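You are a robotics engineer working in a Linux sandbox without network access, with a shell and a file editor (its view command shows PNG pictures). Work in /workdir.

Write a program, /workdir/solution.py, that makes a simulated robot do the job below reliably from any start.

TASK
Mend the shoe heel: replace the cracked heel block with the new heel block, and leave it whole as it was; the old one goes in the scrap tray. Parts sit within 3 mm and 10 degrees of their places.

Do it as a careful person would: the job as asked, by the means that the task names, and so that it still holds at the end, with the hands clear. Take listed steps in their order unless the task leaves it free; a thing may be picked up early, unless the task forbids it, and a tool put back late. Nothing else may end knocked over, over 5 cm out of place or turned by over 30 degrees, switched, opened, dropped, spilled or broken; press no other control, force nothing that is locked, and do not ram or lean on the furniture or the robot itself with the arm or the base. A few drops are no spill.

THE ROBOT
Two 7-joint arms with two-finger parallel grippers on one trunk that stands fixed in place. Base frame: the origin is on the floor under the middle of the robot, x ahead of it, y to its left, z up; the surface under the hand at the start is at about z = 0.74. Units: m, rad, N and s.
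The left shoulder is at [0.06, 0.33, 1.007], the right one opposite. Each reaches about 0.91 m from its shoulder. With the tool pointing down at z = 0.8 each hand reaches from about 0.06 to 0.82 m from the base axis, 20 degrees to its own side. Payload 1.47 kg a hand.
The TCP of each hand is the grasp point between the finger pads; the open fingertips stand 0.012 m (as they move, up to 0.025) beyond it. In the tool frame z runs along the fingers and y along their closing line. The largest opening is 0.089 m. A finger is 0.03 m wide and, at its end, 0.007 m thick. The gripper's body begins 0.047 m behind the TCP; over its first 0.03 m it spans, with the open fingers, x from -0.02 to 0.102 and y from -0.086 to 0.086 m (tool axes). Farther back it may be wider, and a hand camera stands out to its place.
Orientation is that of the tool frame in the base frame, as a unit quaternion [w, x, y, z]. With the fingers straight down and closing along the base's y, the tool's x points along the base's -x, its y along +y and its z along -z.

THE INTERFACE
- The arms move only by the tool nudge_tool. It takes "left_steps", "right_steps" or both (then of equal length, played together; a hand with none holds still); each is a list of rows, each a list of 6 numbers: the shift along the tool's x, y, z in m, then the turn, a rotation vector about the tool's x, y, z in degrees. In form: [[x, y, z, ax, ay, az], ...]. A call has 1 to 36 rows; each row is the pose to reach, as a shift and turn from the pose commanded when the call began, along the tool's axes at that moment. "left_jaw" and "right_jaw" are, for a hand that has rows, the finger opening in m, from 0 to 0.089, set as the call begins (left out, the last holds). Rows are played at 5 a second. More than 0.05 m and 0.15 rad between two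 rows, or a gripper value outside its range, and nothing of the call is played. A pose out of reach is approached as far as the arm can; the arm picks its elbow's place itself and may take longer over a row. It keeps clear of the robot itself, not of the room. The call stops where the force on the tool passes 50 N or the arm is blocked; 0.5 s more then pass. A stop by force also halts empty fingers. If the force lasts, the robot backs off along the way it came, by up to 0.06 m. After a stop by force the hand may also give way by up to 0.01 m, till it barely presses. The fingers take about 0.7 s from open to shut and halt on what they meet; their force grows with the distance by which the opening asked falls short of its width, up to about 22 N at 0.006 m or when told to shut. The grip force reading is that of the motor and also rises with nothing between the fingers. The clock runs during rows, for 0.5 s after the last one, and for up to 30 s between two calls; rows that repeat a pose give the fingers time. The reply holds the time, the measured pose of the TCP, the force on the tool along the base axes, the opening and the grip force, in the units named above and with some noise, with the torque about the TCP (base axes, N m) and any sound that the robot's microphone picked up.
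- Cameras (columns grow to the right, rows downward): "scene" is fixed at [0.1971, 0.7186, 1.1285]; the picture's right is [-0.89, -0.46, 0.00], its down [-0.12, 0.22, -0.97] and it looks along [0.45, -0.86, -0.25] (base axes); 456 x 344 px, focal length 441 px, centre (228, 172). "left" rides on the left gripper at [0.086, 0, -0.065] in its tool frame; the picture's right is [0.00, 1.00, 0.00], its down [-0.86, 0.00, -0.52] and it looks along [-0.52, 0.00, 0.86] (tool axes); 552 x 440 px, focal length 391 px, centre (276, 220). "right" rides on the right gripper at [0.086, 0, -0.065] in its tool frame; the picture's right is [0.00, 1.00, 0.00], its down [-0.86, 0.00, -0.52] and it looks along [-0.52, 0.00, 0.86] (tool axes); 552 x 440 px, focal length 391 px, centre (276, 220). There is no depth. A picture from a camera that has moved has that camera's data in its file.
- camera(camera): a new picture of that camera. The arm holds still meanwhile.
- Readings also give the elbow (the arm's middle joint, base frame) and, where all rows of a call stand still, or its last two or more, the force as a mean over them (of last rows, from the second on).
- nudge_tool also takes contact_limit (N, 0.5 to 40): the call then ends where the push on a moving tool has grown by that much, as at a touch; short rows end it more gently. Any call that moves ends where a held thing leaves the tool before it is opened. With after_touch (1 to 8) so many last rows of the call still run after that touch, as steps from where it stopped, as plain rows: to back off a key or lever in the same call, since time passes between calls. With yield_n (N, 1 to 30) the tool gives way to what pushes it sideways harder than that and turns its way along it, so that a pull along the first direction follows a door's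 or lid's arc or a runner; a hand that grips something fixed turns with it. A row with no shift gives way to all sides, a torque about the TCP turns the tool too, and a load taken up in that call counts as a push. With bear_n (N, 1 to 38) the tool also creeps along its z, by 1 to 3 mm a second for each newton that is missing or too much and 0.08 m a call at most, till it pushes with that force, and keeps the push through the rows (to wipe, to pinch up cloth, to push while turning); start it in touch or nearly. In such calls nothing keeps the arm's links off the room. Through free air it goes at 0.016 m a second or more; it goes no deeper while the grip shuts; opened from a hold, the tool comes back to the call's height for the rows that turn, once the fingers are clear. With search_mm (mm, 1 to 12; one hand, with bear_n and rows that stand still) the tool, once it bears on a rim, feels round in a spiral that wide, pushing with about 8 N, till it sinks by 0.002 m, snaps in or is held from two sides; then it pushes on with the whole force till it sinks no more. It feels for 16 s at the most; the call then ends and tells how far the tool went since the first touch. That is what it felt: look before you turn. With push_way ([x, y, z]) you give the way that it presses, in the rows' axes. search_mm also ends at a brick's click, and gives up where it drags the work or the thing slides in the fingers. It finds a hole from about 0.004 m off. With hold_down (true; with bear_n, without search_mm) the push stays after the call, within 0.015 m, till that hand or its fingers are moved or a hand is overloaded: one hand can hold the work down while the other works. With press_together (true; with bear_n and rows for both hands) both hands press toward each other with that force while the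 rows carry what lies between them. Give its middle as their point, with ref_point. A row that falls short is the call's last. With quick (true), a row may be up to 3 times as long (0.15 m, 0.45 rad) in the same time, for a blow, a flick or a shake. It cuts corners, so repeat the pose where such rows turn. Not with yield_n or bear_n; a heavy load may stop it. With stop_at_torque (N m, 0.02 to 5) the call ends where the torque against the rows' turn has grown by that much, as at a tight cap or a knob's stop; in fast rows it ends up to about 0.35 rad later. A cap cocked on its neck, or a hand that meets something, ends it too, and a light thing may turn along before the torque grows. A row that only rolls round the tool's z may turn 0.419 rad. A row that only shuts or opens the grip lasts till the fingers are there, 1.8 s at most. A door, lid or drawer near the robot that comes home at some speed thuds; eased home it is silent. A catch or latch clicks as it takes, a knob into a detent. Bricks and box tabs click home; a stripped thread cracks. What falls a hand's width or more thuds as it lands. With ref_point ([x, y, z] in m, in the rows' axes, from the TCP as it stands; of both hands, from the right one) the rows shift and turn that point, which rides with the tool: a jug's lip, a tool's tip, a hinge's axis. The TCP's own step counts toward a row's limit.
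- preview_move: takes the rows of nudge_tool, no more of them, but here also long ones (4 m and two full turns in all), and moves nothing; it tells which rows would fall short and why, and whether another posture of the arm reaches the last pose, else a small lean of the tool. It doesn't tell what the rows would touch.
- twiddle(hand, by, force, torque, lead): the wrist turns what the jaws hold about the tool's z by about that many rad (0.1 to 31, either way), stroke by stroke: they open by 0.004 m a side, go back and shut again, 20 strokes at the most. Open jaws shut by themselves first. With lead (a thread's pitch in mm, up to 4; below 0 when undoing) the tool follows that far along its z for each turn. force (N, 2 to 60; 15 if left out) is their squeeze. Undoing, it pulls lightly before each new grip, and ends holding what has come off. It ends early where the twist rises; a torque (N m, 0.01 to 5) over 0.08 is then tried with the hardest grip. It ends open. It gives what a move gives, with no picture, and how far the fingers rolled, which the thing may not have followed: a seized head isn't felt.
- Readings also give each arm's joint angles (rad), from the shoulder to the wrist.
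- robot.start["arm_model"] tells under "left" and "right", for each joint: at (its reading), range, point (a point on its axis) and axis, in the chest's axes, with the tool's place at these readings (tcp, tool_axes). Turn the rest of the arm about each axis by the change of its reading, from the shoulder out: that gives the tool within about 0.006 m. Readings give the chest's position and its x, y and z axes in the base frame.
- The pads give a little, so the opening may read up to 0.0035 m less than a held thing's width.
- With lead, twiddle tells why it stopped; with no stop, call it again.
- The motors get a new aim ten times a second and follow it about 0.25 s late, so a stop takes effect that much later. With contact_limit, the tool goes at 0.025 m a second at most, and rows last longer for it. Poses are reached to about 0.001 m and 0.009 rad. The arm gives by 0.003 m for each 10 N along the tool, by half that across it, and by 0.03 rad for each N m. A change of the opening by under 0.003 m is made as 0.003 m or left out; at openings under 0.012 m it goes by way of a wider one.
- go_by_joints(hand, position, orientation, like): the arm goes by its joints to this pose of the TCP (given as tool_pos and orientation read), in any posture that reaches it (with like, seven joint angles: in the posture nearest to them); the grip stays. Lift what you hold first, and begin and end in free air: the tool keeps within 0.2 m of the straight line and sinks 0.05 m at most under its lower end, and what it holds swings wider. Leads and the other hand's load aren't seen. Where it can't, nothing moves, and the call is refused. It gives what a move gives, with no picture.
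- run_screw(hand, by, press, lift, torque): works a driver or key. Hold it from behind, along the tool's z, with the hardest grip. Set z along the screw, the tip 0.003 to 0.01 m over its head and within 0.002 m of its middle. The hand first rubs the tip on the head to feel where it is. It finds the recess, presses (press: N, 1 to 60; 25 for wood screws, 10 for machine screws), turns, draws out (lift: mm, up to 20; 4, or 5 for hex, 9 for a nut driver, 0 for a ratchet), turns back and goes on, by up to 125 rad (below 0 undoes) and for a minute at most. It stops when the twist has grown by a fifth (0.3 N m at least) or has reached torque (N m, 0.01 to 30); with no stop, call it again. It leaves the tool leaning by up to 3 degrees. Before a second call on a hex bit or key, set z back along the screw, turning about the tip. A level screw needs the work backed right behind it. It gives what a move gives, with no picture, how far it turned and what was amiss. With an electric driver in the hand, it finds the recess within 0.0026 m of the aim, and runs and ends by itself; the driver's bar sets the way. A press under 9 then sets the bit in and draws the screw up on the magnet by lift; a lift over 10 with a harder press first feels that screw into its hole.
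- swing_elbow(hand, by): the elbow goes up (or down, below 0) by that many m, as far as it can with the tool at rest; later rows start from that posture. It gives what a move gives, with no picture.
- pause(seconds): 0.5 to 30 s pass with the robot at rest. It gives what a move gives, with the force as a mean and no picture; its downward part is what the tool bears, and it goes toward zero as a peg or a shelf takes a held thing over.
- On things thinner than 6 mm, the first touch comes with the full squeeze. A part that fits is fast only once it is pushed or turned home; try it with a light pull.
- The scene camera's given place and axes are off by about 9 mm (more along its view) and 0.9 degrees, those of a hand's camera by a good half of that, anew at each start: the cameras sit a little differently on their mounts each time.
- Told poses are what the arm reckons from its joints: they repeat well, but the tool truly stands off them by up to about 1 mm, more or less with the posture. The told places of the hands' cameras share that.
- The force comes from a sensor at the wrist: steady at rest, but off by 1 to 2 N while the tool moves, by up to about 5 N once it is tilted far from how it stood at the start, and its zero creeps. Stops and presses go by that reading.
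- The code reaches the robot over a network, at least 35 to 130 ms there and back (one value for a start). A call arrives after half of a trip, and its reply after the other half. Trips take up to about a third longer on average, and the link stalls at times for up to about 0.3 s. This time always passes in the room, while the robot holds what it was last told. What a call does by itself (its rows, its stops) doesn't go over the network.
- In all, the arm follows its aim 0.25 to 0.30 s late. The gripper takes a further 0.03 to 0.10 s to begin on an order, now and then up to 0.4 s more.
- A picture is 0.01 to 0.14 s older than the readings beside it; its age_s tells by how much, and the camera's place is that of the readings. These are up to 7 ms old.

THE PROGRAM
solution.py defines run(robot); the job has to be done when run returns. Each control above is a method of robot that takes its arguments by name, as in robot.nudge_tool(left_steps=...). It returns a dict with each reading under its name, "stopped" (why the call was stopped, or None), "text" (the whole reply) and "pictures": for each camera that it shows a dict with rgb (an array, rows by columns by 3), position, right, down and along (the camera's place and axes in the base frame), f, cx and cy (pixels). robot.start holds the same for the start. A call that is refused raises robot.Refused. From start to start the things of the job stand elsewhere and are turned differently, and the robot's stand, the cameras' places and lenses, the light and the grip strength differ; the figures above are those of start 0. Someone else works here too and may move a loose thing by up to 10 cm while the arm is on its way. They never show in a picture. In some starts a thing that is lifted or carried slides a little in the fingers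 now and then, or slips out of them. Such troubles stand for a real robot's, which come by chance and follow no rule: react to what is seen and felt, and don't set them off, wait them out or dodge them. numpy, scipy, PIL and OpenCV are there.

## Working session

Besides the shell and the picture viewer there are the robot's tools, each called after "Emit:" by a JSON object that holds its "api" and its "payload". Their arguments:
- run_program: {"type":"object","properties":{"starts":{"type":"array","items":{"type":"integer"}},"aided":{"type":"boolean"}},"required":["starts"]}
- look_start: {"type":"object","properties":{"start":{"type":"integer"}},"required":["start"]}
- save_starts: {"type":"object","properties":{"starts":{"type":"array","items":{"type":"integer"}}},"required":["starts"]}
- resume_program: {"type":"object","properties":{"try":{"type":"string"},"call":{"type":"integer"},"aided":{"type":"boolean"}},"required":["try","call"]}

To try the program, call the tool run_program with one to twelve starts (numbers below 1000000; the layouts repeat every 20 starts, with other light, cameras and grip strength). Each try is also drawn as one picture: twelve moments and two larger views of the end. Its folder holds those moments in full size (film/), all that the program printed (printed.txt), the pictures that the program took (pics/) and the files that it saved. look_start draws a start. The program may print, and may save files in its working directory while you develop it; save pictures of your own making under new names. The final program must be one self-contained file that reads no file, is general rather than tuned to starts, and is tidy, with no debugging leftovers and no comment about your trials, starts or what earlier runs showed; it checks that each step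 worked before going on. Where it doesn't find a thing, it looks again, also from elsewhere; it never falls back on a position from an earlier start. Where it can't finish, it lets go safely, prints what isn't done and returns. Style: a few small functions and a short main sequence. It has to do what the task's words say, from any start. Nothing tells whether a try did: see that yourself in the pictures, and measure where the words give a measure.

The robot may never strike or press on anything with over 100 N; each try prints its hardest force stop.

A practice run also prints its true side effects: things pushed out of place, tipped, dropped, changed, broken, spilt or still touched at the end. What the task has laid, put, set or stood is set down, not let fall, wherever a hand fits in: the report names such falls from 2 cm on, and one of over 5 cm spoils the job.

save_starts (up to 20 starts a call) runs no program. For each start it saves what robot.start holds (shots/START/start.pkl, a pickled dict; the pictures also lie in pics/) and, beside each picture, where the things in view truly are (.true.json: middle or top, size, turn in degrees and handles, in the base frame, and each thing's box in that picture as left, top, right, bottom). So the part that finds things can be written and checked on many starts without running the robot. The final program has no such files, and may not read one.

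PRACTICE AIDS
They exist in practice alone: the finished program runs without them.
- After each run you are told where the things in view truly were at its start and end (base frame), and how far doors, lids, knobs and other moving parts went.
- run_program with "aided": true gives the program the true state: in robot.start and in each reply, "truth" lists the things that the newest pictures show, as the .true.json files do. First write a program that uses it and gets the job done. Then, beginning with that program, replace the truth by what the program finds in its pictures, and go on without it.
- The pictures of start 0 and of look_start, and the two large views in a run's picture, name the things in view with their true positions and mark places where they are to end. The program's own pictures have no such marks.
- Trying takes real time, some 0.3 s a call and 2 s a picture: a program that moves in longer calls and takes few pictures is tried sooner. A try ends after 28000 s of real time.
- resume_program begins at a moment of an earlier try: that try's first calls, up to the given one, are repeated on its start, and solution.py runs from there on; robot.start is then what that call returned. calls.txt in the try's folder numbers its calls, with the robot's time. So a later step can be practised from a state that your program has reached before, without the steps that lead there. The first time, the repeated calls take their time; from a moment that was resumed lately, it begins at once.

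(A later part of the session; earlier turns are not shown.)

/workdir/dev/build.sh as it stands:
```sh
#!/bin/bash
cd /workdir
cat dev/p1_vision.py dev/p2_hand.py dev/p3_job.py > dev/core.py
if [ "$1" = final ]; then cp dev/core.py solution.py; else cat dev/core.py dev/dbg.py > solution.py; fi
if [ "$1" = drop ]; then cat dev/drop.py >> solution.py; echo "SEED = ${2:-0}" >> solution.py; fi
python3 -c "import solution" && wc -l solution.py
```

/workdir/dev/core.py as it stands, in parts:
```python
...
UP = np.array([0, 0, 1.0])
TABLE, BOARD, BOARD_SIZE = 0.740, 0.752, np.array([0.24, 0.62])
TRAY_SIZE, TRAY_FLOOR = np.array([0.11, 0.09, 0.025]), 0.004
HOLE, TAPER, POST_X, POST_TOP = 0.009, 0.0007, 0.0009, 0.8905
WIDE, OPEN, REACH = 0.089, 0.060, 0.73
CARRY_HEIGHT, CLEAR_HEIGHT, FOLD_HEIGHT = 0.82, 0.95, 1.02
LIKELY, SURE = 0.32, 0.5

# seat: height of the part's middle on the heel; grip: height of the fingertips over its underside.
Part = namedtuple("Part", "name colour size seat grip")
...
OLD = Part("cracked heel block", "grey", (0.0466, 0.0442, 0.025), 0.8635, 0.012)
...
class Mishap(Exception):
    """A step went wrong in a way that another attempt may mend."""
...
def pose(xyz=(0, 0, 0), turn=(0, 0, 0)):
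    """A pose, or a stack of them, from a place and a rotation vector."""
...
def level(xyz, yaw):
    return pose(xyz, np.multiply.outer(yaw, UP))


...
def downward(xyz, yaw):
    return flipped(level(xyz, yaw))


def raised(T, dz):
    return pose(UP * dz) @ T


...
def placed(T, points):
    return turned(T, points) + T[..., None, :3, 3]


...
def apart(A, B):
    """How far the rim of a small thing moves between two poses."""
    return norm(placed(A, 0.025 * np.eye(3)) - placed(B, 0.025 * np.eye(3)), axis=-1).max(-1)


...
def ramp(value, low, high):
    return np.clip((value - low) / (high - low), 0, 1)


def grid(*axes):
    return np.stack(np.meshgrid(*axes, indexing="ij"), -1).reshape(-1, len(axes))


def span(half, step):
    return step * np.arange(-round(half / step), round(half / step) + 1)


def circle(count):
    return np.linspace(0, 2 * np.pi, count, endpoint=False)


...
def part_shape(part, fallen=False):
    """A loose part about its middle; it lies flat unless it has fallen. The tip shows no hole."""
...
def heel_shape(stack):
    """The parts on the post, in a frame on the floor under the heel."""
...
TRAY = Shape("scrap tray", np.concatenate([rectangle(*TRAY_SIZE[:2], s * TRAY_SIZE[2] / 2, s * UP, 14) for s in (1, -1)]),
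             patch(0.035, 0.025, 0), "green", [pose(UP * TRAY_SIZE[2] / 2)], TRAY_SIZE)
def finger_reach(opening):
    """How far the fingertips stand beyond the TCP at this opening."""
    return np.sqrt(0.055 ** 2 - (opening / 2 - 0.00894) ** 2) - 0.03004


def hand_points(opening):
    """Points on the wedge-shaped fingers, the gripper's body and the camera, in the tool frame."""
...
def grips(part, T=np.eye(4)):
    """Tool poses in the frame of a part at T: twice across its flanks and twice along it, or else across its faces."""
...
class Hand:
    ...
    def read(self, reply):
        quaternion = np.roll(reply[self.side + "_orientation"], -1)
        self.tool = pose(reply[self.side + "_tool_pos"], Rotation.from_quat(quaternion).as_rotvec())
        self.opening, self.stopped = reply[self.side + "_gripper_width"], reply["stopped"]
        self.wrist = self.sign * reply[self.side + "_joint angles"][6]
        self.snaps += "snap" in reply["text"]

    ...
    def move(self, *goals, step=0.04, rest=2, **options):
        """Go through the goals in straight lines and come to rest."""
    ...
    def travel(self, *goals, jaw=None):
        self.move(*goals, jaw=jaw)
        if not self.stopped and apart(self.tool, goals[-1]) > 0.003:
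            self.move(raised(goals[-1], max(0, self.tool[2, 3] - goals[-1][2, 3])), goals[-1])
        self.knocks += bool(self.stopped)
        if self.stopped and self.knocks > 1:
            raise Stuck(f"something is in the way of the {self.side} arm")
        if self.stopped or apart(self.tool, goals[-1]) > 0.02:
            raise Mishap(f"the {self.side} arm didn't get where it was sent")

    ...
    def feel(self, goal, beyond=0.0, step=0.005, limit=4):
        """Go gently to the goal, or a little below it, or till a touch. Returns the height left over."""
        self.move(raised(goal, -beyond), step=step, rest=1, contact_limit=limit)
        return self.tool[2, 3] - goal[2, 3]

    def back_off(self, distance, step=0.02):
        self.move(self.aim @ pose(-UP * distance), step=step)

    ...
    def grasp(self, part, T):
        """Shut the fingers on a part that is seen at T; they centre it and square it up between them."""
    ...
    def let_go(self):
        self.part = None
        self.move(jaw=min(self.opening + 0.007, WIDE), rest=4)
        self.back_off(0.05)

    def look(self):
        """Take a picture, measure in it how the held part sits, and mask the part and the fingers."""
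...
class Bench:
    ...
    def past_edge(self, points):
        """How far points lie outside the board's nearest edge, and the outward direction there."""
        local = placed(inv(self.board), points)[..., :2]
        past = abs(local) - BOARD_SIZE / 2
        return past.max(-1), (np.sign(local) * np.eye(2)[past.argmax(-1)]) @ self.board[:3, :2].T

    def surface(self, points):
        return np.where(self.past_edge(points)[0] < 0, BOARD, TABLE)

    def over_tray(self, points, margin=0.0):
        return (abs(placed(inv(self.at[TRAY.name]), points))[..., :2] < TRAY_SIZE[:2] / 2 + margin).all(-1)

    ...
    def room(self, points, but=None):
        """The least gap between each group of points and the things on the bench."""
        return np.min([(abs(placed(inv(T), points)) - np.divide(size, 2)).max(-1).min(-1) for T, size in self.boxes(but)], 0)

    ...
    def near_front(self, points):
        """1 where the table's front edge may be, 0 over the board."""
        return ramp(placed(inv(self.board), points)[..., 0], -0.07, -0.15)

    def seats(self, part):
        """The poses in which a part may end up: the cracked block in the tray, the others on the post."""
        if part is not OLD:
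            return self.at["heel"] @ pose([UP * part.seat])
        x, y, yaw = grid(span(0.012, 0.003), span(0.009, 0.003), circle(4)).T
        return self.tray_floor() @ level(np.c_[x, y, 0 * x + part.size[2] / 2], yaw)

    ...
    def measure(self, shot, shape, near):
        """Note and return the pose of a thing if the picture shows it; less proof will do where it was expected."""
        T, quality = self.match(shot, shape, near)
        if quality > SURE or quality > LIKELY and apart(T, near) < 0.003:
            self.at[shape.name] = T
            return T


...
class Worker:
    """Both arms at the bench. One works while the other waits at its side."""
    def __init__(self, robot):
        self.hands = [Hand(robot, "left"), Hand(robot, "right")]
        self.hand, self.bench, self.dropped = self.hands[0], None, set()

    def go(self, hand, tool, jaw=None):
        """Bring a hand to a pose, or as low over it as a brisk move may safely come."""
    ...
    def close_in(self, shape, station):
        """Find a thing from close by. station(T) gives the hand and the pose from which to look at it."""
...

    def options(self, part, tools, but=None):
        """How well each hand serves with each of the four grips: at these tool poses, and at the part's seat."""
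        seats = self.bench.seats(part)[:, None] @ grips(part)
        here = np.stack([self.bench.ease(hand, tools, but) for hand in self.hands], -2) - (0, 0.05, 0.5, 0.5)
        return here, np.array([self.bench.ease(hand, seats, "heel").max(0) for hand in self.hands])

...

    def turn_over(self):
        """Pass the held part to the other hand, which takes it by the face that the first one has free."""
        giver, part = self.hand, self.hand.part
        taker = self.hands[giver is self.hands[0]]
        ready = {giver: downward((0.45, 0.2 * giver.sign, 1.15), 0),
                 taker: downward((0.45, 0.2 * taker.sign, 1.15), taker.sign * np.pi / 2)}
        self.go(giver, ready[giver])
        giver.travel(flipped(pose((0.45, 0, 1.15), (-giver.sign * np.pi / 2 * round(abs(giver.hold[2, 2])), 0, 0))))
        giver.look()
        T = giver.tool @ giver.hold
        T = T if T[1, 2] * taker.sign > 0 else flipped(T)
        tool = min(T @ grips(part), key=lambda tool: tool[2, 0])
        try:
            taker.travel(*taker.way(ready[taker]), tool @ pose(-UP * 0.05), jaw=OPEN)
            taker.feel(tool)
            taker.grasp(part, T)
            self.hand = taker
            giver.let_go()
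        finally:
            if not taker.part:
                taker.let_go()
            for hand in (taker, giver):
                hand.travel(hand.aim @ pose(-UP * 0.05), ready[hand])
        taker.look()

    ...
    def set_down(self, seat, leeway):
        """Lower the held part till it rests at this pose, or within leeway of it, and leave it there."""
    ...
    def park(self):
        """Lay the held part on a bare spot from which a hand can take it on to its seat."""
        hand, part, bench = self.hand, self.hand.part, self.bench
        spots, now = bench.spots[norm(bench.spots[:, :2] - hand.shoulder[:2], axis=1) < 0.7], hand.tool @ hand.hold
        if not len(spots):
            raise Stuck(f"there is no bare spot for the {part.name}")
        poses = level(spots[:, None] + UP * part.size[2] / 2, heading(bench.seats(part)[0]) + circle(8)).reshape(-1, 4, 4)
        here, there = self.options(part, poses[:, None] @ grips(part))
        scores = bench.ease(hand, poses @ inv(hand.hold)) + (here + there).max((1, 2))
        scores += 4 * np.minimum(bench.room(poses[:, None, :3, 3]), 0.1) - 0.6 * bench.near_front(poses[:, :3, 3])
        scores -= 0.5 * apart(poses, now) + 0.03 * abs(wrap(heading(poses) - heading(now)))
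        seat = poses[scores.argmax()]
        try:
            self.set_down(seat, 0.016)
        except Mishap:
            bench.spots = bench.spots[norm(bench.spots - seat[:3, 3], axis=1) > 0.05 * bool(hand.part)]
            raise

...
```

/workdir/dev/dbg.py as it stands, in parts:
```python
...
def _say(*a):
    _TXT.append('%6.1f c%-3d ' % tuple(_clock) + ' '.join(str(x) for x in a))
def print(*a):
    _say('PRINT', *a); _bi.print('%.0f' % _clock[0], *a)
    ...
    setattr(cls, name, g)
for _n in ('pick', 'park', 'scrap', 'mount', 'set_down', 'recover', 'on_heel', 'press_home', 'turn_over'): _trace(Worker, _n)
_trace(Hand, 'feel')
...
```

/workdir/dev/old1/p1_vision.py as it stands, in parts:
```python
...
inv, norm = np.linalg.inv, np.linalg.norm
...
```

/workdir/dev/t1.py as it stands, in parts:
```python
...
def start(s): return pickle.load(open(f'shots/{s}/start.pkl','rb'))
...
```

View /workdir/runs/019_start105/film.png

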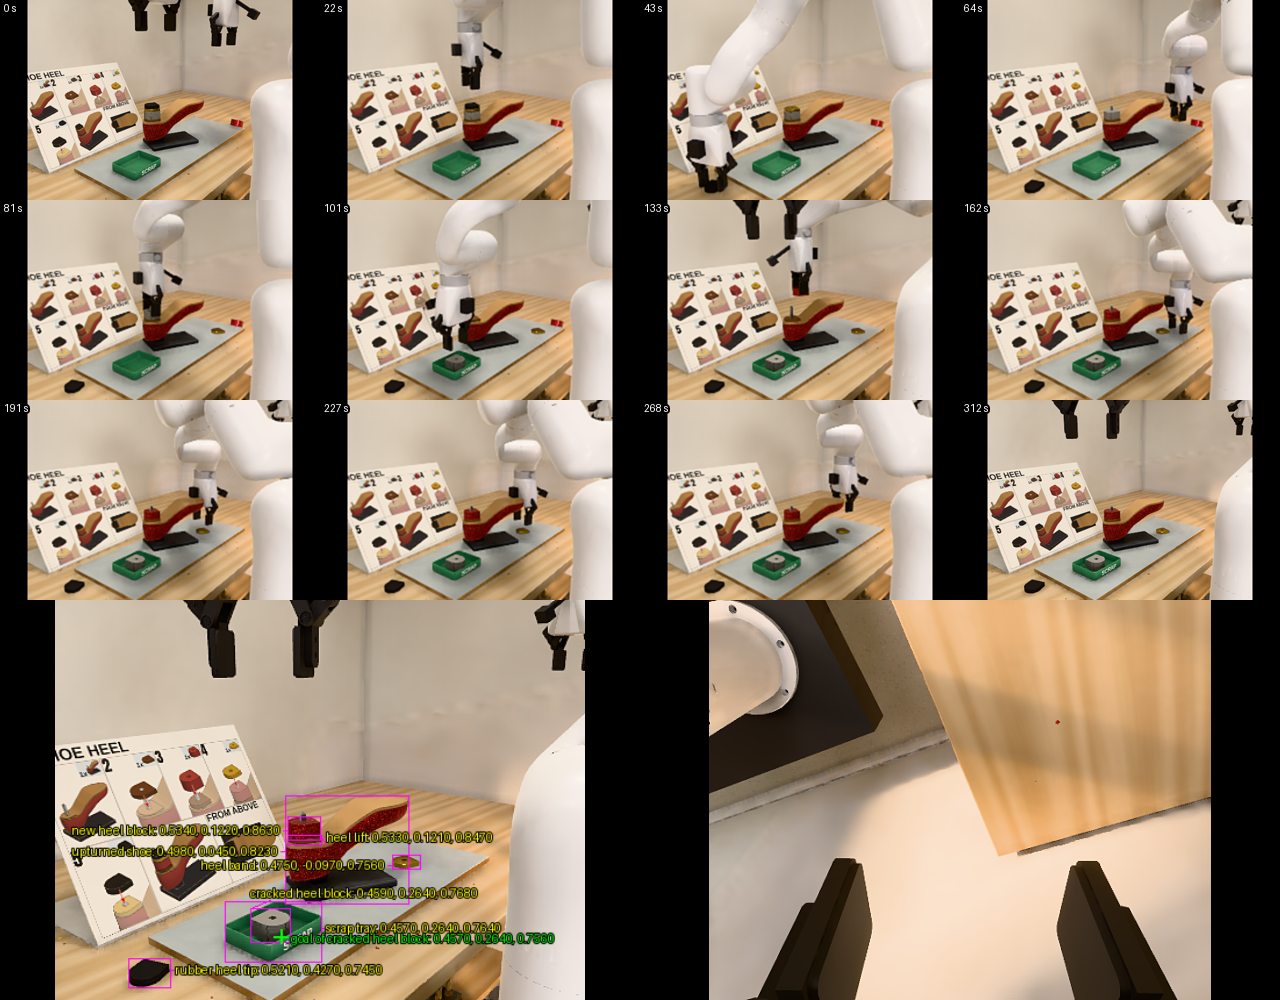

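```bash
cd /workdir && ls runs/019_start105 runs/019_start105/pics | head -80; sed -n 85,130p runs/019_start105/calls.txt | cut -c1-220
```

```text
runs/019_start105:
calls.txt
film
film.png
pics
printed.txt
solution.py

runs/019_start105/pics:
000_left.json
000_left.png
000_right.json
000_right.png
000_scene.json
000_scene.png
006_right.json
006_right.png
012_left.json
012_left.png
015_left.json
015_left.png
018_left.json
018_left.png
021_left.json
021_left.png
024_left.json
024_left.png
028_left.json
028_left.png
036_left.json
036_left.png
039_left.json
039_left.png
043_left.json
043_left.png
047_left.json
047_left.png
055_left.json
055_left.png
059_left.json
059_left.png
061_left.json
061_left.png
065_left.json
065_left.png
067_left.json
067_left.png
073_left.json
073_left.png
076_left.json
076_left.png
081_right.json
081_right.png
084_right.json
084_right.png
087_right.json
087_right.png
091_right.json
091_right.png
095_right.json
095_right.png
103_right.json
103_right.png
108_left.json
108_left.png
112_left.json
112_left.png
116_left.json
116_left.png
118_left.json
118_left.png
126_left.json
126_left.png
133_left.json
133_left.png
140_left.json
140_left.png
147_left.json
147_left.png
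154_left.json
85 151.4 s go_by_joints
86 156.8 s nudge_tool
87 157.0 s camera
88 158.4 s nudge_tool
89 161.7 s nudge_tool
90 161.8 s camera
91 163.7 s nudge_tool
92 165.4 s nudge_tool
93 166.7 s nudge_tool
94 166.8 s camera
95 169.3 s nudge_tool
96 169.5 s camera
97 170.9 s nudge_tool
98 177.1 s nudge_tool
99 178.8 s nudge_tool
100 180.4 s nudge_tool
101 181.9 s nudge_tool
102 182.1 s camera
103 183.5 s nudge_tool
104 189.7 s nudge_tool
105 191.4 s nudge_tool
106 193.1 s nudge_tool
107 194.5 s nudge_tool
108 194.7 s camera
109 196.1 s nudge_tool
110 202.1 s nudge_tool
111 203.8 s nudge_tool
112 205.5 s nudge_tool
113 206.9 s nudge_tool
114 207.1 s camera
115 208.5 s nudge_tool
116 214.6 s nudge_tool
117 216.2 s nudge_tool
118 217.9 s nudge_tool
119 219.4 s nudge_tool
120 219.5 s camera
121 220.9 s nudge_tool
122 227.0 s nudge_tool
123 228.6 s nudge_tool
124 230.3 s nudge_tool
125 231.8 s nudge_tool
126 231.9 s camera
127 233.3 s nudge_tool
128 239.4 s nudge_tool
129 241.1 s nudge_tool
130 242.7 s nudge_tool
```

```bash
cd /workdir && dev/build.sh
```

```text
1087 solution.py
```

Emit:
{"api": "resume_program", "payload": {"try": "019_start105", "call": 0, "aided": true}}

```text
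refused: call: 1 to 164 in that try
```

Emit:
{"api": "run_program", "payload": {"starts": [105], "aided": true}}

```text
start 105: the program ran to its end; ended at 213 s after 120 calls; force stops 0; side effects: none; picture: runs/020_start105/film.png
truly, at the start (base frame, m): upturned shoe middle [0.498, 0.045, 0.823], turned -115.0 degrees; heel lift middle [0.533, 0.122, 0.847], turned -115.0 degrees; new heel block middle [0.411, -0.258, 0.761], turned -83.0 degrees; heel band middle [0.533, 0.121, 0.88], turned -115.0 degrees; rubber heel tip middle [0.533, 0.121, 0.891], turned -115.0 degrees; cracked heel block middle [0.533, 0.122, 0.863], turned -115.0 degrees; scrap tray top [0.457, 0.264, 0.756], turned -89.0 degrees; heel work board middle [0.482, 0.065, 0.746], turned -89.0 degrees; scrap tray middle [0.457, 0.264, 0.764], turned -89.0 degrees
truly, at the end (base frame, m): upturned shoe middle [0.498, 0.045, 0.823], turned -115.0 degrees; heel lift middle [0.533, 0.122, 0.847], turned -115.0 degrees; new heel block middle [0.534, 0.122, 0.863], turned -115.0 degrees; heel band middle [0.534, 0.122, 0.88], turned -114.0 degrees; rubber heel tip middle [0.533, 0.121, 0.891], turned -114.0 degrees; cracked heel block middle [0.459, 0.264, 0.768], turned 2.0 degrees; scrap tray top [0.457, 0.264, 0.756], turned -89.0 degrees; scrap tray middle [0.457, 0.264, 0.764], turned -89.0 degrees
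206 The heel is mended.
t=213 calls=120 pics=33 elbows 0.40 0.33
```

```bash
cd /workdir && python3 -c "
import cv2,numpy as np,json,glob
fs=sorted(glob.glob('runs/019_start105/pics/*.png'))
print([f.split('/')[-1] for f in fs][-22:])
sel=[f for f in fs if f.split('/')[-1][:3] in ('047','081','084','087','091','095','103','108','112')]
ims=[cv2.resize(cv2.imread(f),(552,440)) for f in sel]
for f,im in zip(sel,ims): cv2.putText(im,f.split('/')[-1],(4,16),0,0.6,(255,0,0),2)
while len(ims)%3: ims.append(ims[0]*0)
cv2.imwrite('pics/m.png',np.vstack([np.hstack(ims[i:i+3]) for i in range(0,len(ims),3)]))
for f in sel: print(f, json.load(open(f[:-3]+'json')))
" | cut -c1-400
```

```text
['073_left.png', '076_left.png', '081_right.png', '084_right.png', '087_right.png', '091_right.png', '095_right.png', '103_right.png', '108_left.png', '112_left.png', '116_left.png', '118_left.png', '126_left.png', '133_left.png', '140_left.png', '147_left.png', '154_left.png', '161_left.png', '168_left.png', '175_left.png', '181_left.png', '188_left.png']
runs/019_start105/pics/047_left.png {'position': [0.3947, -0.2151, 0.8914], 'right': [-0.9107, 0.413, -0.0006], 'down': [0.3523, 0.7776, 0.5208], 'along': [0.2157, 0.4741, -0.8537], 'f': 390.6, 'cx': 276.0, 'cy': 220.0, 'age_s': 0.068}
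runs/019_start105/pics/081_right.png {'position': [0.5138, -0.3026, 0.8844], 'right': [0.0123, -0.9409, -0.3387], 'down': [-0.7912, -0.2163, 0.5721], 'along': [-0.6114, 0.2608, -0.747], 'f': 390.6, 'cx': 276.0, 'cy': 220.0, 'age_s': 0.092}
runs/019_start105/pics/084_right.png {'position': [0.4052, -0.2329, 0.9245], 'right': [0.994, 0.1073, 0.0233], 'down': [0.1021, -0.981, 0.1648], 'along': [0.0405, -0.1614, -0.9861], 'f': 390.6, 'cx': 276.0, 'cy': 220.0, 'age_s': 0.084}
runs/019_start105/pics/087_right.png {'position': [0.4037, -0.2103, 0.8681], 'right': [0.994, 0.1074, 0.0233], 'down': [0.1021, -0.9811, 0.165], 'along': [0.0406, -0.1616, -0.9861], 'f': 390.6, 'cx': 276.0, 'cy': 220.0, 'age_s': 0.069}
runs/019_start105/pics/091_right.png {'position': [0.4035, -0.2116, 0.8699], 'right': [0.9938, 0.1069, 0.0303], 'down': [0.1008, -0.9819, 0.1603], 'along': [0.0469, -0.1562, -0.9866], 'f': 390.6, 'cx': 276.0, 'cy': 220.0, 'age_s': 0.088}
runs/019_start105/pics/095_right.png {'position': [0.5542, 0.1723, 1.0213], 'right': [0.916, -0.4012, 0.0026], 'down': [-0.3446, -0.7834, 0.5172], 'along': [-0.2055, -0.4746, -0.8559], 'f': 390.6, 'cx': 276.0, 'cy': 220.0, 'age_s': 0.069}
runs/019_start105/pics/103_right.png {'position': [0.5702, 0.2015, 1.0081], 'right': [0.9131, -0.4076, 0.0053], 'down': [-0.351, -0.7794, 0.519], 'along': [-0.2073, -0.4758, -0.8548], 'f': 390.6, 'cx': 276.0, 'cy': 220.0, 'age_s': 0.092}
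runs/019_start105/pics/108_left.png {'position': [0.3927, -0.2157, 0.901], 'right': [-0.9112, 0.4118, 0.0007], 'down': [0.352, 0.7778, 0.5207], 'along': [0.2139, 0.4748, -0.8537], 'f': 390.6, 'cx': 276.0, 'cy': 220.0, 'age_s': 0.092}
runs/019_start105/pics/112_left.png {'position': [0.3948, -0.2152, 0.8422], 'right': [-0.9112, 0.412, 0.0007], 'down': [0.3521, 0.7779, 0.5204], 'along': [0.2139, 0.4745, -0.854], 'f': 390.6, 'cx': 276.0, 'cy': 220.0, 'age_s': 0.066}
```

View /workdir/pics/m.png

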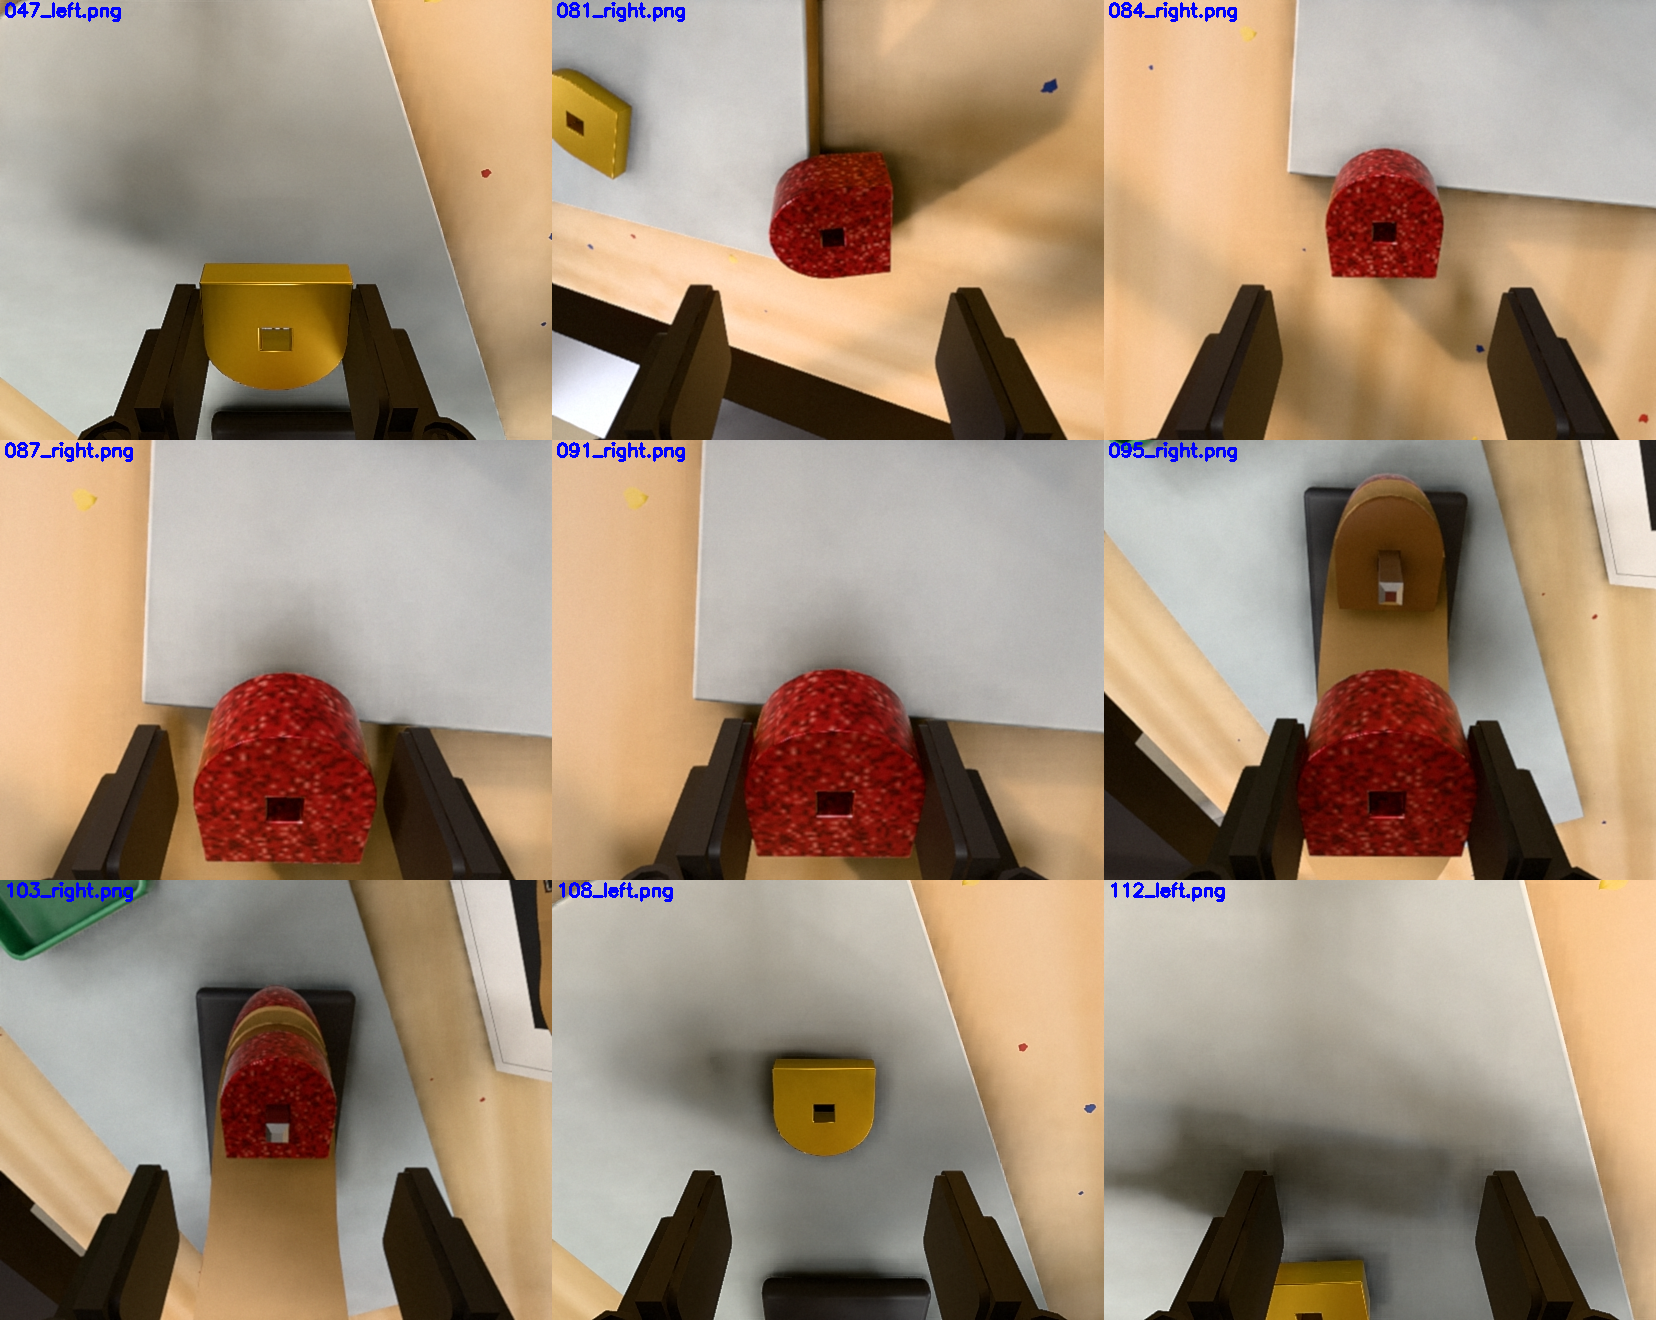

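```bash
cd /workdir && mkdir -p dev/old2 && cp dev/p?_*.py dev/old2/ && python3 - <<'EOF'
import re
p='dev/p3_job.py'; s=open(p).read()
a=s.index('    def options(self, part, tools, but=None):'); b=s.index('    def turn_over(self):')
new='''    def seat_ease(self, part):
        """How well each hand serves with each of the four grips at the part's seat."""
        tools = self.bench.seats(part)[:, None] @ grips(part)
        return np.array([self.bench.ease(hand, tools, "heel").max(0) for hand in self.hands])

    def choose(self, part, T, tools, liking, but, opening=OPEN):
        """The best hand and pose for taking a part at T, with the fingertips off the bench, and the ease of it."""
        tips = placed(tools, np.r_[hand_points(opening), hand_points(part.size[1])])
        rises = np.maximum(self.bench.surface(tips) + 0.001 - tips[..., 2], 0).max(-1)
        bites = T[2, 3] + abs(T[2, :3]) @ part.size / 2 - tips[..., 2].min(-1) - rises
        tools = pose(np.outer(rises, UP)) @ tools
        ease = np.array([self.bench.ease(hand, tools, but, opening) for hand in self.hands])
        ease -= 2 * ramp(bites, 0.006, 0.002) + sum(apart(tools, miss) < 0.006 for miss in self.misses)
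        index, best = np.unravel_index((ease + liking).argmax(), ease.shape)
        return self.hands[index], tools[best], ease[index, best]

    def best_grip(self, part, T, but):
        """Choose among the four grips; one that serves at the seat too, or that a hand is poised for, is liked."""
        tools = T @ grips(part, T)
        poised = np.array([apart(hand.tool @ pose(UP * 0.03), tools) < 0.036 for hand in self.hands])
        liking = 0.5 * np.maximum(self.seat_ease(part), -1.2) + GRIP_LIKING + 0.12 * poised + [[0.05], [0]]
        return self.choose(part, T, tools, liking, but)

    def straddle(self, part, tool):
        """Bring the open fingers gently down round a part. A pose that they can't get to is avoided from then on."""
        self.hand.feel(tool)
        if apart(self.hand.tool, tool) > 0.004:
            self.misses.append(tool)
            raise Mishap(f"the fingers didn't get down round the {part.name}")

    def pull_clear(self, part, T):
        """Shift a part that lies too close to something into the open. The hand may come any way round, and lean."""
        bench, (yaw, lean) = self.bench, grid(circle(12), span(0.5, 0.25)).T
        tools = downward(T[:3, 3], yaw) @ pose(turn=np.outer(lean, (0, 1, 0))) @ pose(-UP * 0.02)
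        hand, tool, _ = self.choose(part, T, tools, -0.5 * abs(lean), part.name, ACROSS)
        self.go(hand, tool @ pose(-UP * 0.14), ACROSS)
        self.straddle(part, tool)
        hand.move(jaw=0, rest=5)
        hand.back_off(0.035, step=0.008)
        shifts = (bench.spots - hand.aim[:3, 3]) * (1, 1, 0)
        ways = pose(np.linspace(0, shifts, 8)[1:]) @ hand.aim
        scores = bench.ease(hand, ways, part.name).mean(0) + bench.openness(bench.spots, part.name) - 2 * norm(shifts, axis=1)
        hand.feel(ways[-1, scores.argmax()])
        hand.feel(hand.aim, beyond=0.05)
        bench.at[part.name] = hand.tool @ inv(tool) @ T
        hand.let_go()

    def pick(self, part):
        """Take a part off the heel or up from the bench. False if it is the cracked block and lies in the tray."""
        bench, on_heel = self.bench, part in self.bench.stack
        shape = heel_shape(bench.stack) if on_heel else part_shape(part, part in self.dropped)
        inner = pose(UP * part.seat * on_heel)

        def station(T):
            hand, tool, _ = self.best_grip(part, T @ inner, shape.name)
            return hand, tool @ pose(-UP * 0.06)

        T = self.close_in(shape, station)
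        if part is OLD and not on_heel and bench.over_tray(T[None, :3, 3], -0.012).all():
            return False
        if not on_heel and self.best_grip(part, T, part.name)[2] < -0.9:
            self.pull_clear(part, T)
            T = self.close_in(shape, station)
        hand, view = station(T)
        tool = view @ pose(UP * 0.06)
        self.go(hand, view, OPEN)
        self.straddle(part, tool)
        seen = bench.measure(hand.look(), shape, T)
        if seen is None or apart(seen, T) > 0.006:
            raise Mishap(f"the {part.name} has moved")
        if apart(hand.tool, seen @ inv(T) @ tool) > 0.0012:
            hand.feel(seen @ inv(T) @ tool)
        hand.grasp(part, seen @ inner)
        hand.look()
        bench.at.pop(part.name, None)
        bench.stack = [other for other in bench.stack if other is not part]
        hand.back_off(0.055 if on_heel else 0.03, step=0.008)
        if hand.stopped:
            raise Mishap(f"the {part.name} doesn't come free")
        return True

'''
s=s[:a]+new+s[b:]
s=s.replace('''        here, there = self.options(part, poses[:, None] @ grips(part))
        scores = bench.ease(hand, poses @ inv(hand.hold)) + (here + there).max((1, 2))
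        scores += 4 * np.minimum(bench.room(poses[:, None, :3, 3]), 0.1) - 0.6 * bench.near_front(poses[:, :3, 3])
''','''        onward = np.stack([bench.ease(taker, poses[:, None] @ grips(part)) for taker in self.hands], 1)
        scores = bench.ease(hand, poses @ inv(hand.hold)) + bench.openness(poses[:, :3, 3])
        scores += (onward + self.seat_ease(part) + GRIP_LIKING).max((1, 2))
''')
s=s.replace('''    def seats(self, part):''','''    def openness(self, spots, but=None):
        """How well spots serve to leave a part on: far from the other things and from the table's front edge."""
        return 4 * np.minimum(self.room(spots[:, None], but), 0.1) - 0.6 * self.near_front(spots)

    def seats(self, part):''')
s=s.replace("self.hand, self.bench, self.dropped = self.hands[0], None, set()","self.hand, self.bench, self.dropped, self.misses = self.hands[0], None, set(), []")
open(p,'w').write(s)
p='dev/p1_vision.py'; s=open(p).read()
s=s.replace("WIDE, OPEN, REACH = 0.089, 0.060, 0.73","WIDE, ACROSS, OPEN, REACH = 0.089, 0.070, 0.060, 0.73")
s=s.replace("LIKELY, SURE = 0.32, 0.5\n","LIKELY, SURE = 0.32, 0.5\nGRIP_LIKING = (0, -0.05, -0.5, -0.5)\n")
open(p,'w').write(s)
p='dev/p2_hand.py'; s=open(p).read()
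s=s.replace("        if self.stopped or apart(self.tool, goals[-1]) > 0.02:\n","        if self.stopped or self.part and apart(self.tool, goals[-1]) > 0.02:\n")
open(p,'w').write(s)
p='dev/dbg.py'; s=open(p).read()
s=s.replace("for _n in ('pick', ","for _n in ('pick', 'pull_clear', 'straddle', ")
open(p,'w').write(s)
EOF
cat > dev/cramp.py <<'EOF'


# ---- stress test: before a loose part is first picked, push it close to the shoe, the tray or the board's edge
import zlib as _z
_CR = {}
_pick0 = Worker.pick
def _cramp_pick(self, part):
    bench = self.bench
    if not _CR: _CR.update(rng=np.random.default_rng(_z.crc32(self.hand.robot.start['pictures']['scene']['rgb'].tobytes()) + SEED), done=set())
    rng = _CR['rng']
    if part not in bench.stack and part is not OLD and part.name not in _CR['done']:
        _CR['done'].add(part.name)
        _shove(self, part, rng)
    return _pick0(self, part)
def _shove(self, part, rng):
    """Carry the part with a leaning hand, then push it with shut fingers toward an obstacle."""
    bench = self.bench
    if not _pick0(self, part): return
    hand = self.hand
    for trial in range(400):
        kind = rng.choice(['toe', 'side', 'tray', 'edge'], p=[0.3, 0.25, 0.25, 0.2])
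        H, Tr = bench.at['heel'], bench.at[TRAY.name]
        if kind == 'toe':
            a = rng.uniform(-1.2, 1.2); target = placed(H, [(0.165 + 0.05 * np.cos(a), 0.06 * np.sin(a), 0)])[0]; out = H[:3, :3] @ (np.cos(a), np.sin(a), 0)
        elif kind == 'side':
            s = rng.choice([1, -1]); target = placed(H, [(rng.uniform(0, 0.16), s * 0.076, 0)])[0]; out = H[:3, :3] @ (0, s, 0)
        elif kind == 'tray':
            o = np.array([(1, 0, 0), (-1, 0, 0), (0, 1, 0), (0, -1, 0)])[rng.integers(4)]
            target = placed(Tr, [o * (TRAY_SIZE / 2 + 0.028) + np.cross(o, UP) * rng.uniform(-0.03, 0.03)])[0]; out = Tr[:3, :3] @ o
        else:
            o = np.array([(-1, 0, 0), (0, 1, 0), (0, -1, 0)])[rng.integers(1, 3)]
            target = placed(bench.board, [o * (np.r_[BOARD_SIZE, 0] / 2 + 0.028) + np.cross(o, UP) * rng.uniform(-0.08, 0.08)])[0]; out = bench.board[:3, :3] @ o
        target = target * (1, 1, 0); spot = target + out * 0.06
        z = bench.surface(np.array([spot, target, spot + out * 0.04]))
        if z[0] != z[1] or z[2] > z[0] or abs(bench.past_edge(spot[None])[0][0]) < 0.022 or (bench.near_front(spot[None])[0] > 0.7): continue
        seat = level(spot + UP * (z[0] + part.size[2] / 2), rng.uniform(-np.pi, np.pi))
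        if bench.ease(hand, seat @ inv(hand.hold)) < -0.3: continue
        yaw = np.arctan2(out[1], out[0])
        tools = np.array([downward(spot + out * 0.042 + UP * (z[0] + 0.002 + finger_reach(0.02)), yaw + d) for d in (np.pi / 2, -np.pi / 2)])
        tools = np.array([downward(spot + out * 0.046 + UP * (z[0] + 0.002 + finger_reach(0.02)), yaw + d) for d in (0,)])
        ends = pose(-out * 0.066) @ tools
        sc = np.minimum(bench.ease(hand, tools, opening=0.02), bench.ease(hand, ends, opening=0.02) + 0.6)
        if sc.max() > -0.5: break
    else:
        _bi.print('no cramp spot'); return self.park()
    self.set_down(seat, 0.016)
    tool = tools[sc.argmax()]
    self.go(hand, raised(tool, 0.06), 0.016)
    hand.feel(tool)
    hand.feel(pose(-out * 0.066) @ hand.aim, limit=3)
    hand.move(pose(out * 0.02) @ hand.aim); hand.back_off(0.1)
    bench.at[part.name] = pose(-out * 0.06) @ seat
    _bi.print('CRAMP', part.name, kind, target.round(3)[:2]); _say('CRAMP', part.name, kind)
Worker.pick = _cramp_pick
EOF
cat > dev/build.sh <<'EOF'
#!/bin/bash
cd /workdir
cat dev/p1_vision.py dev/p2_hand.py dev/p3_job.py > dev/core.py
if [ "$1" = final ]; then cp dev/core.py solution.py; else cat dev/core.py dev/dbg.py > solution.py; fi
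if [ "$1" = drop ] || [ "$1" = cramp ]; then cat dev/$1.py >> solution.py; echo "SEED = ${2:-0}" >> solution.py; fi
python3 -c "import solution" && wc -l solution.py
EOF
dev/build.sh cramp 0
```

```text
1180 solution.py
```

Emit:
{"api": "run_program", "payload": {"starts": [50,51,52,53,54,55], "aided": true}}

```text
start 50: the program ran to its end; ended at 355 s after 186 calls; force stops 0; side effects: none; picture: runs/021_start50/film.png
truly, at the start (base frame, m): upturned shoe middle [0.583, 0.006, 0.823], turned -108.0 degrees; heel lift middle [0.61, 0.086, 0.847], turned -108.0 degrees; new heel block middle [0.536, -0.229, 0.764], turned 17.0 degrees; heel band middle [0.61, 0.086, 0.88], turned -108.0 degrees; rubber heel tip middle [0.61, 0.086, 0.891], turned -108.0 degrees; cracked heel block middle [0.61, 0.086, 0.863], turned -108.0 degrees; scrap tray top [0.61, 0.252, 0.756], turned -94.0 degrees; scrap tray middle [0.61, 0.252, 0.764], turned -94.0 degrees
truly, at the end (base frame, m): upturned shoe middle [0.584, 0.005, 0.823], turned -108.0 degrees; heel lift middle [0.61, 0.086, 0.847], turned -108.0 degrees; new heel block middle [0.611, 0.085, 0.863], turned -109.0 degrees; heel band middle [0.611, 0.085, 0.88], turned -108.0 degrees; rubber heel tip middle [0.61, 0.086, 0.891], turned -108.0 degrees; cracked heel block middle [0.611, 0.251, 0.768], turned -4.0 degrees; scrap tray top [0.61, 0.252, 0.756], turned -94.0 degrees
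122 Trying again: the fingers didn't get down round the new heel block.
CRAMP heel band edge [0.601 0.392]
CRAMP rubber heel tip edge [0.581 0.393]
348 The heel is mended.
t=355 calls=186 pics=49 elbows 0.32 0.34

start 51: the program ran to its end; ended at 429 s after 221 calls; force stops 0; side effects: none; picture: runs/021_start51/film.png
truly, at the start (base frame, m): upturned shoe middle [0.646, 0.046, 0.823], turned -92.0 degrees; heel lift middle [0.649, 0.13, 0.847], turned -92.0 degrees; new heel block middle [0.622, -0.216, 0.76], turned 30.0 degrees; heel band middle [0.649, 0.13, 0.88], turned -92.0 degrees; rubber heel tip middle [0.649, 0.13, 0.891], turned -92.0 degrees; cracked heel block middle [0.649, 0.13, 0.863], turned -92.0 degrees; scrap tray top [0.515, -0.007, 0.755], turned -77.0 degrees; scrap tray middle [0.513, -0.007, 0.764], turned -77.0 degrees; heel work board middle [0.634, 0.108, 0.746], turned -88.0 degrees
truly, at the end (base frame, m): upturned shoe middle [0.646, 0.046, 0.823], turned -92.0 degrees; heel lift middle [0.649, 0.13, 0.847], turned -92.0 degrees; new heel block middle [0.649, 0.13, 0.863], turned -92.0 degrees; heel band middle [0.649, 0.13, 0.88], turned -92.0 degrees; rubber heel tip middle [0.649, 0.13, 0.891], turned -91.0 degrees; cracked heel block middle [0.504, -0.006, 0.766], turned -166.0 degrees; scrap tray top [0.514, -0.007, 0.755], turned -77.0 degrees
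CRAMP new heel block toe [ 0.662 -0.081]
CRAMP heel band edge [0.559 0.443]
CRAMP rubber heel tip edge [0.621 0.446]
420 The heel is mended.
t=429 calls=221 pics=58 elbows 0.51 0.38

start 52: the program ran to its end; ended at 331 s after 176 calls; force stops 0; side effects: none; picture: runs/021_start52/film.png
truly, at the start (base frame, m): upturned shoe middle [0.522, -0.037, 0.823], turned -72.0 degrees; heel lift middle [0.496, 0.043, 0.847], turned -72.0 degrees; new heel block middle [0.432, -0.278, 0.758], turned 45.0 degrees; heel band middle [0.496, 0.043, 0.88], turned -72.0 degrees; rubber heel tip middle [0.496, 0.043, 0.891], turned -72.0 degrees; cracked heel block middle [0.496, 0.043, 0.863], turned -72.0 degrees; scrap tray top [0.5, 0.26, 0.756], turned -90.0 degrees; scrap tray middle [0.5, 0.26, 0.764], turned -90.0 degrees; heel work board middle [0.52, 0.06, 0.746], turned -90.0 degrees
truly, at the end (base frame, m): upturned shoe middle [0.522, -0.037, 0.823], turned -72.0 degrees; heel lift middle [0.496, 0.043, 0.847], turned -72.0 degrees; new heel block middle [0.496, 0.043, 0.863], turned -72.0 degrees; heel band middle [0.496, 0.043, 0.88], turned -72.0 degrees; rubber heel tip middle [0.496, 0.043, 0.891], turned -72.0 degrees; cracked heel block middle [0.5, 0.26, 0.768], turned 0.0 degrees; scrap tray top [0.5, 0.26, 0.756], turned -90.0 degrees
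CRAMP new heel block edge [ 0.443 -0.276]
213 Trying again: the heel band slipped out of the fingers.
CRAMP rubber heel tip edge [0.456 0.4  ]
325 The heel is mended.
t=330 calls=176 pics=48 elbows 0.39 0.36

start 53: the program ran to its end; ended at 388 s after 195 calls; force stops 0; side effects: none; picture: runs/021_start53/film.png
truly, at the start (base frame, m): upturned shoe middle [0.546, -0.044, 0.823], turned -78.0 degrees; heel lift middle [0.529, 0.039, 0.847], turned -78.0 degrees; new heel block middle [0.447, -0.264, 0.76], turned 168.0 degrees; heel band middle [0.529, 0.039, 0.88], turned -78.0 degrees; rubber heel tip middle [0.529, 0.039, 0.891], turned -78.0 degrees; cracked heel block middle [0.529, 0.039, 0.863], turned -78.0 degrees; scrap tray top [0.506, 0.257, 0.756], turned -92.0 degrees; scrap tray middle [0.506, 0.257, 0.764], turned -92.0 degrees; heel work board middle [0.52, 0.057, 0.746], turned -92.0 degrees
truly, at the end (base frame, m): upturned shoe middle [0.546, -0.044, 0.823], turned -78.0 degrees; heel lift middle [0.529, 0.039, 0.847], turned -78.0 degrees; new heel block middle [0.528, 0.039, 0.863], turned -78.0 degrees; heel band middle [0.529, 0.038, 0.88], turned -79.0 degrees; rubber heel tip middle [0.529, 0.039, 0.891], turned -79.0 degrees; cracked heel block middle [0.507, 0.257, 0.768], turned -1.0 degrees; scrap tray top [0.506, 0.257, 0.756], turned -92.0 degrees
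CRAMP new heel block edge [ 0.589 -0.282]
CRAMP heel band side [ 0.48  -0.106]
CRAMP rubber heel tip side [ 0.485 -0.129]
381 The heel is mended.
t=388 calls=195 pics=49 elbows 0.38 0.38

start 54: the program ran to its end; ended at 372 s after 196 calls; force stops 0; side effects: none; picture: runs/021_start54/film.png
truly, at the start (base frame, m): upturned shoe middle [0.521, -0.073, 0.823], turned -59.0 degrees; heel lift middle [0.478, -0.001, 0.847], turned -59.0 degrees; new heel block middle [0.483, -0.371, 0.759], turned 102.0 degrees; heel band middle [0.478, -0.001, 0.88], turned -59.0 degrees; rubber heel tip middle [0.478, -0.001, 0.891], turned -59.0 degrees; cracked heel block middle [0.478, -0.001, 0.863], turned -59.0 degrees; scrap tray top [0.461, 0.161, 0.756], turned -86.0 degrees; scrap tray middle [0.461, 0.161, 0.764], turned -86.0 degrees; heel work board middle [0.494, -0.037, 0.746], turned -86.0 degrees
truly, at the end (base frame, m): upturned shoe middle [0.521, -0.073, 0.823], turned -59.0 degrees; heel lift middle [0.478, -0.001, 0.847], turned -59.0 degrees; new heel block middle [0.478, -0.001, 0.863], turned -59.0 degrees; heel band middle [0.478, -0.001, 0.88], turned -59.0 degrees; rubber heel tip middle [0.478, -0.001, 0.891], turned -59.0 degrees; cracked heel block middle [0.46, 0.161, 0.768], turned 4.0 degrees; scrap tray top [0.461, 0.161, 0.756], turned -86.0 degrees
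CRAMP new heel block edge [ 0.578 -0.369]
CRAMP heel band side [ 0.466 -0.128]
CRAMP rubber heel tip edge [0.421 0.297]
366 The heel is mended.
t=372 calls=196 pics=47 elbows 0.35 0.35

start 55: the program ran to its end; ended at 468 s after 235 calls; force stops 0; side effects: none; picture: runs/021_start55/film.png
truly, at the start (base frame, m): upturned shoe middle [0.566, 0.044, 0.823], turned -110.0 degrees; heel lift middle [0.595, 0.124, 0.847], turned -110.0 degrees; new heel block middle [0.533, -0.182, 0.759], turned 103.0 degrees; heel band middle [0.595, 0.124, 0.88], turned -110.0 degrees; rubber heel tip middle [0.595, 0.124, 0.891], turned -110.0 degrees; cracked heel block middle [0.595, 0.124, 0.863], turned -110.0 degrees; scrap tray top [0.534, 0.347, 0.756], turned -86.0 degrees; scrap tray middle [0.534, 0.347, 0.764], turned -86.0 degrees; heel work board middle [0.569, 0.149, 0.746], turned -86.0 degrees
truly, at the end (base frame, m): upturned shoe middle [0.567, 0.044, 0.823], turned -110.0 degrees; heel lift middle [0.595, 0.123, 0.847], turned -109.0 degrees; new heel block middle [0.595, 0.123, 0.863], turned -110.0 degrees; heel band middle [0.594, 0.124, 0.88], turned -110.0 degrees; rubber heel tip middle [0.595, 0.123, 0.891], turned -110.0 degrees; cracked heel block middle [0.534, 0.347, 0.768], turned 4.0 degrees; scrap tray top [0.534, 0.347, 0.756], turned -86.0 degrees; scrap tray middle [0.534, 0.347, 0.764], turned -86.0 degrees
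135 Trying again: the new heel block slipped out of the fingers.
CRAMP heel band edge [0.472 0.482]
CRAMP rubber heel tip toe [ 0.528 -0.081]
357 Trying again: the fingers didn't get down round the rubber heel tip.
462 The heel is mended.
t=468 calls=235 pics=57 elbows 0.52 0.50
```

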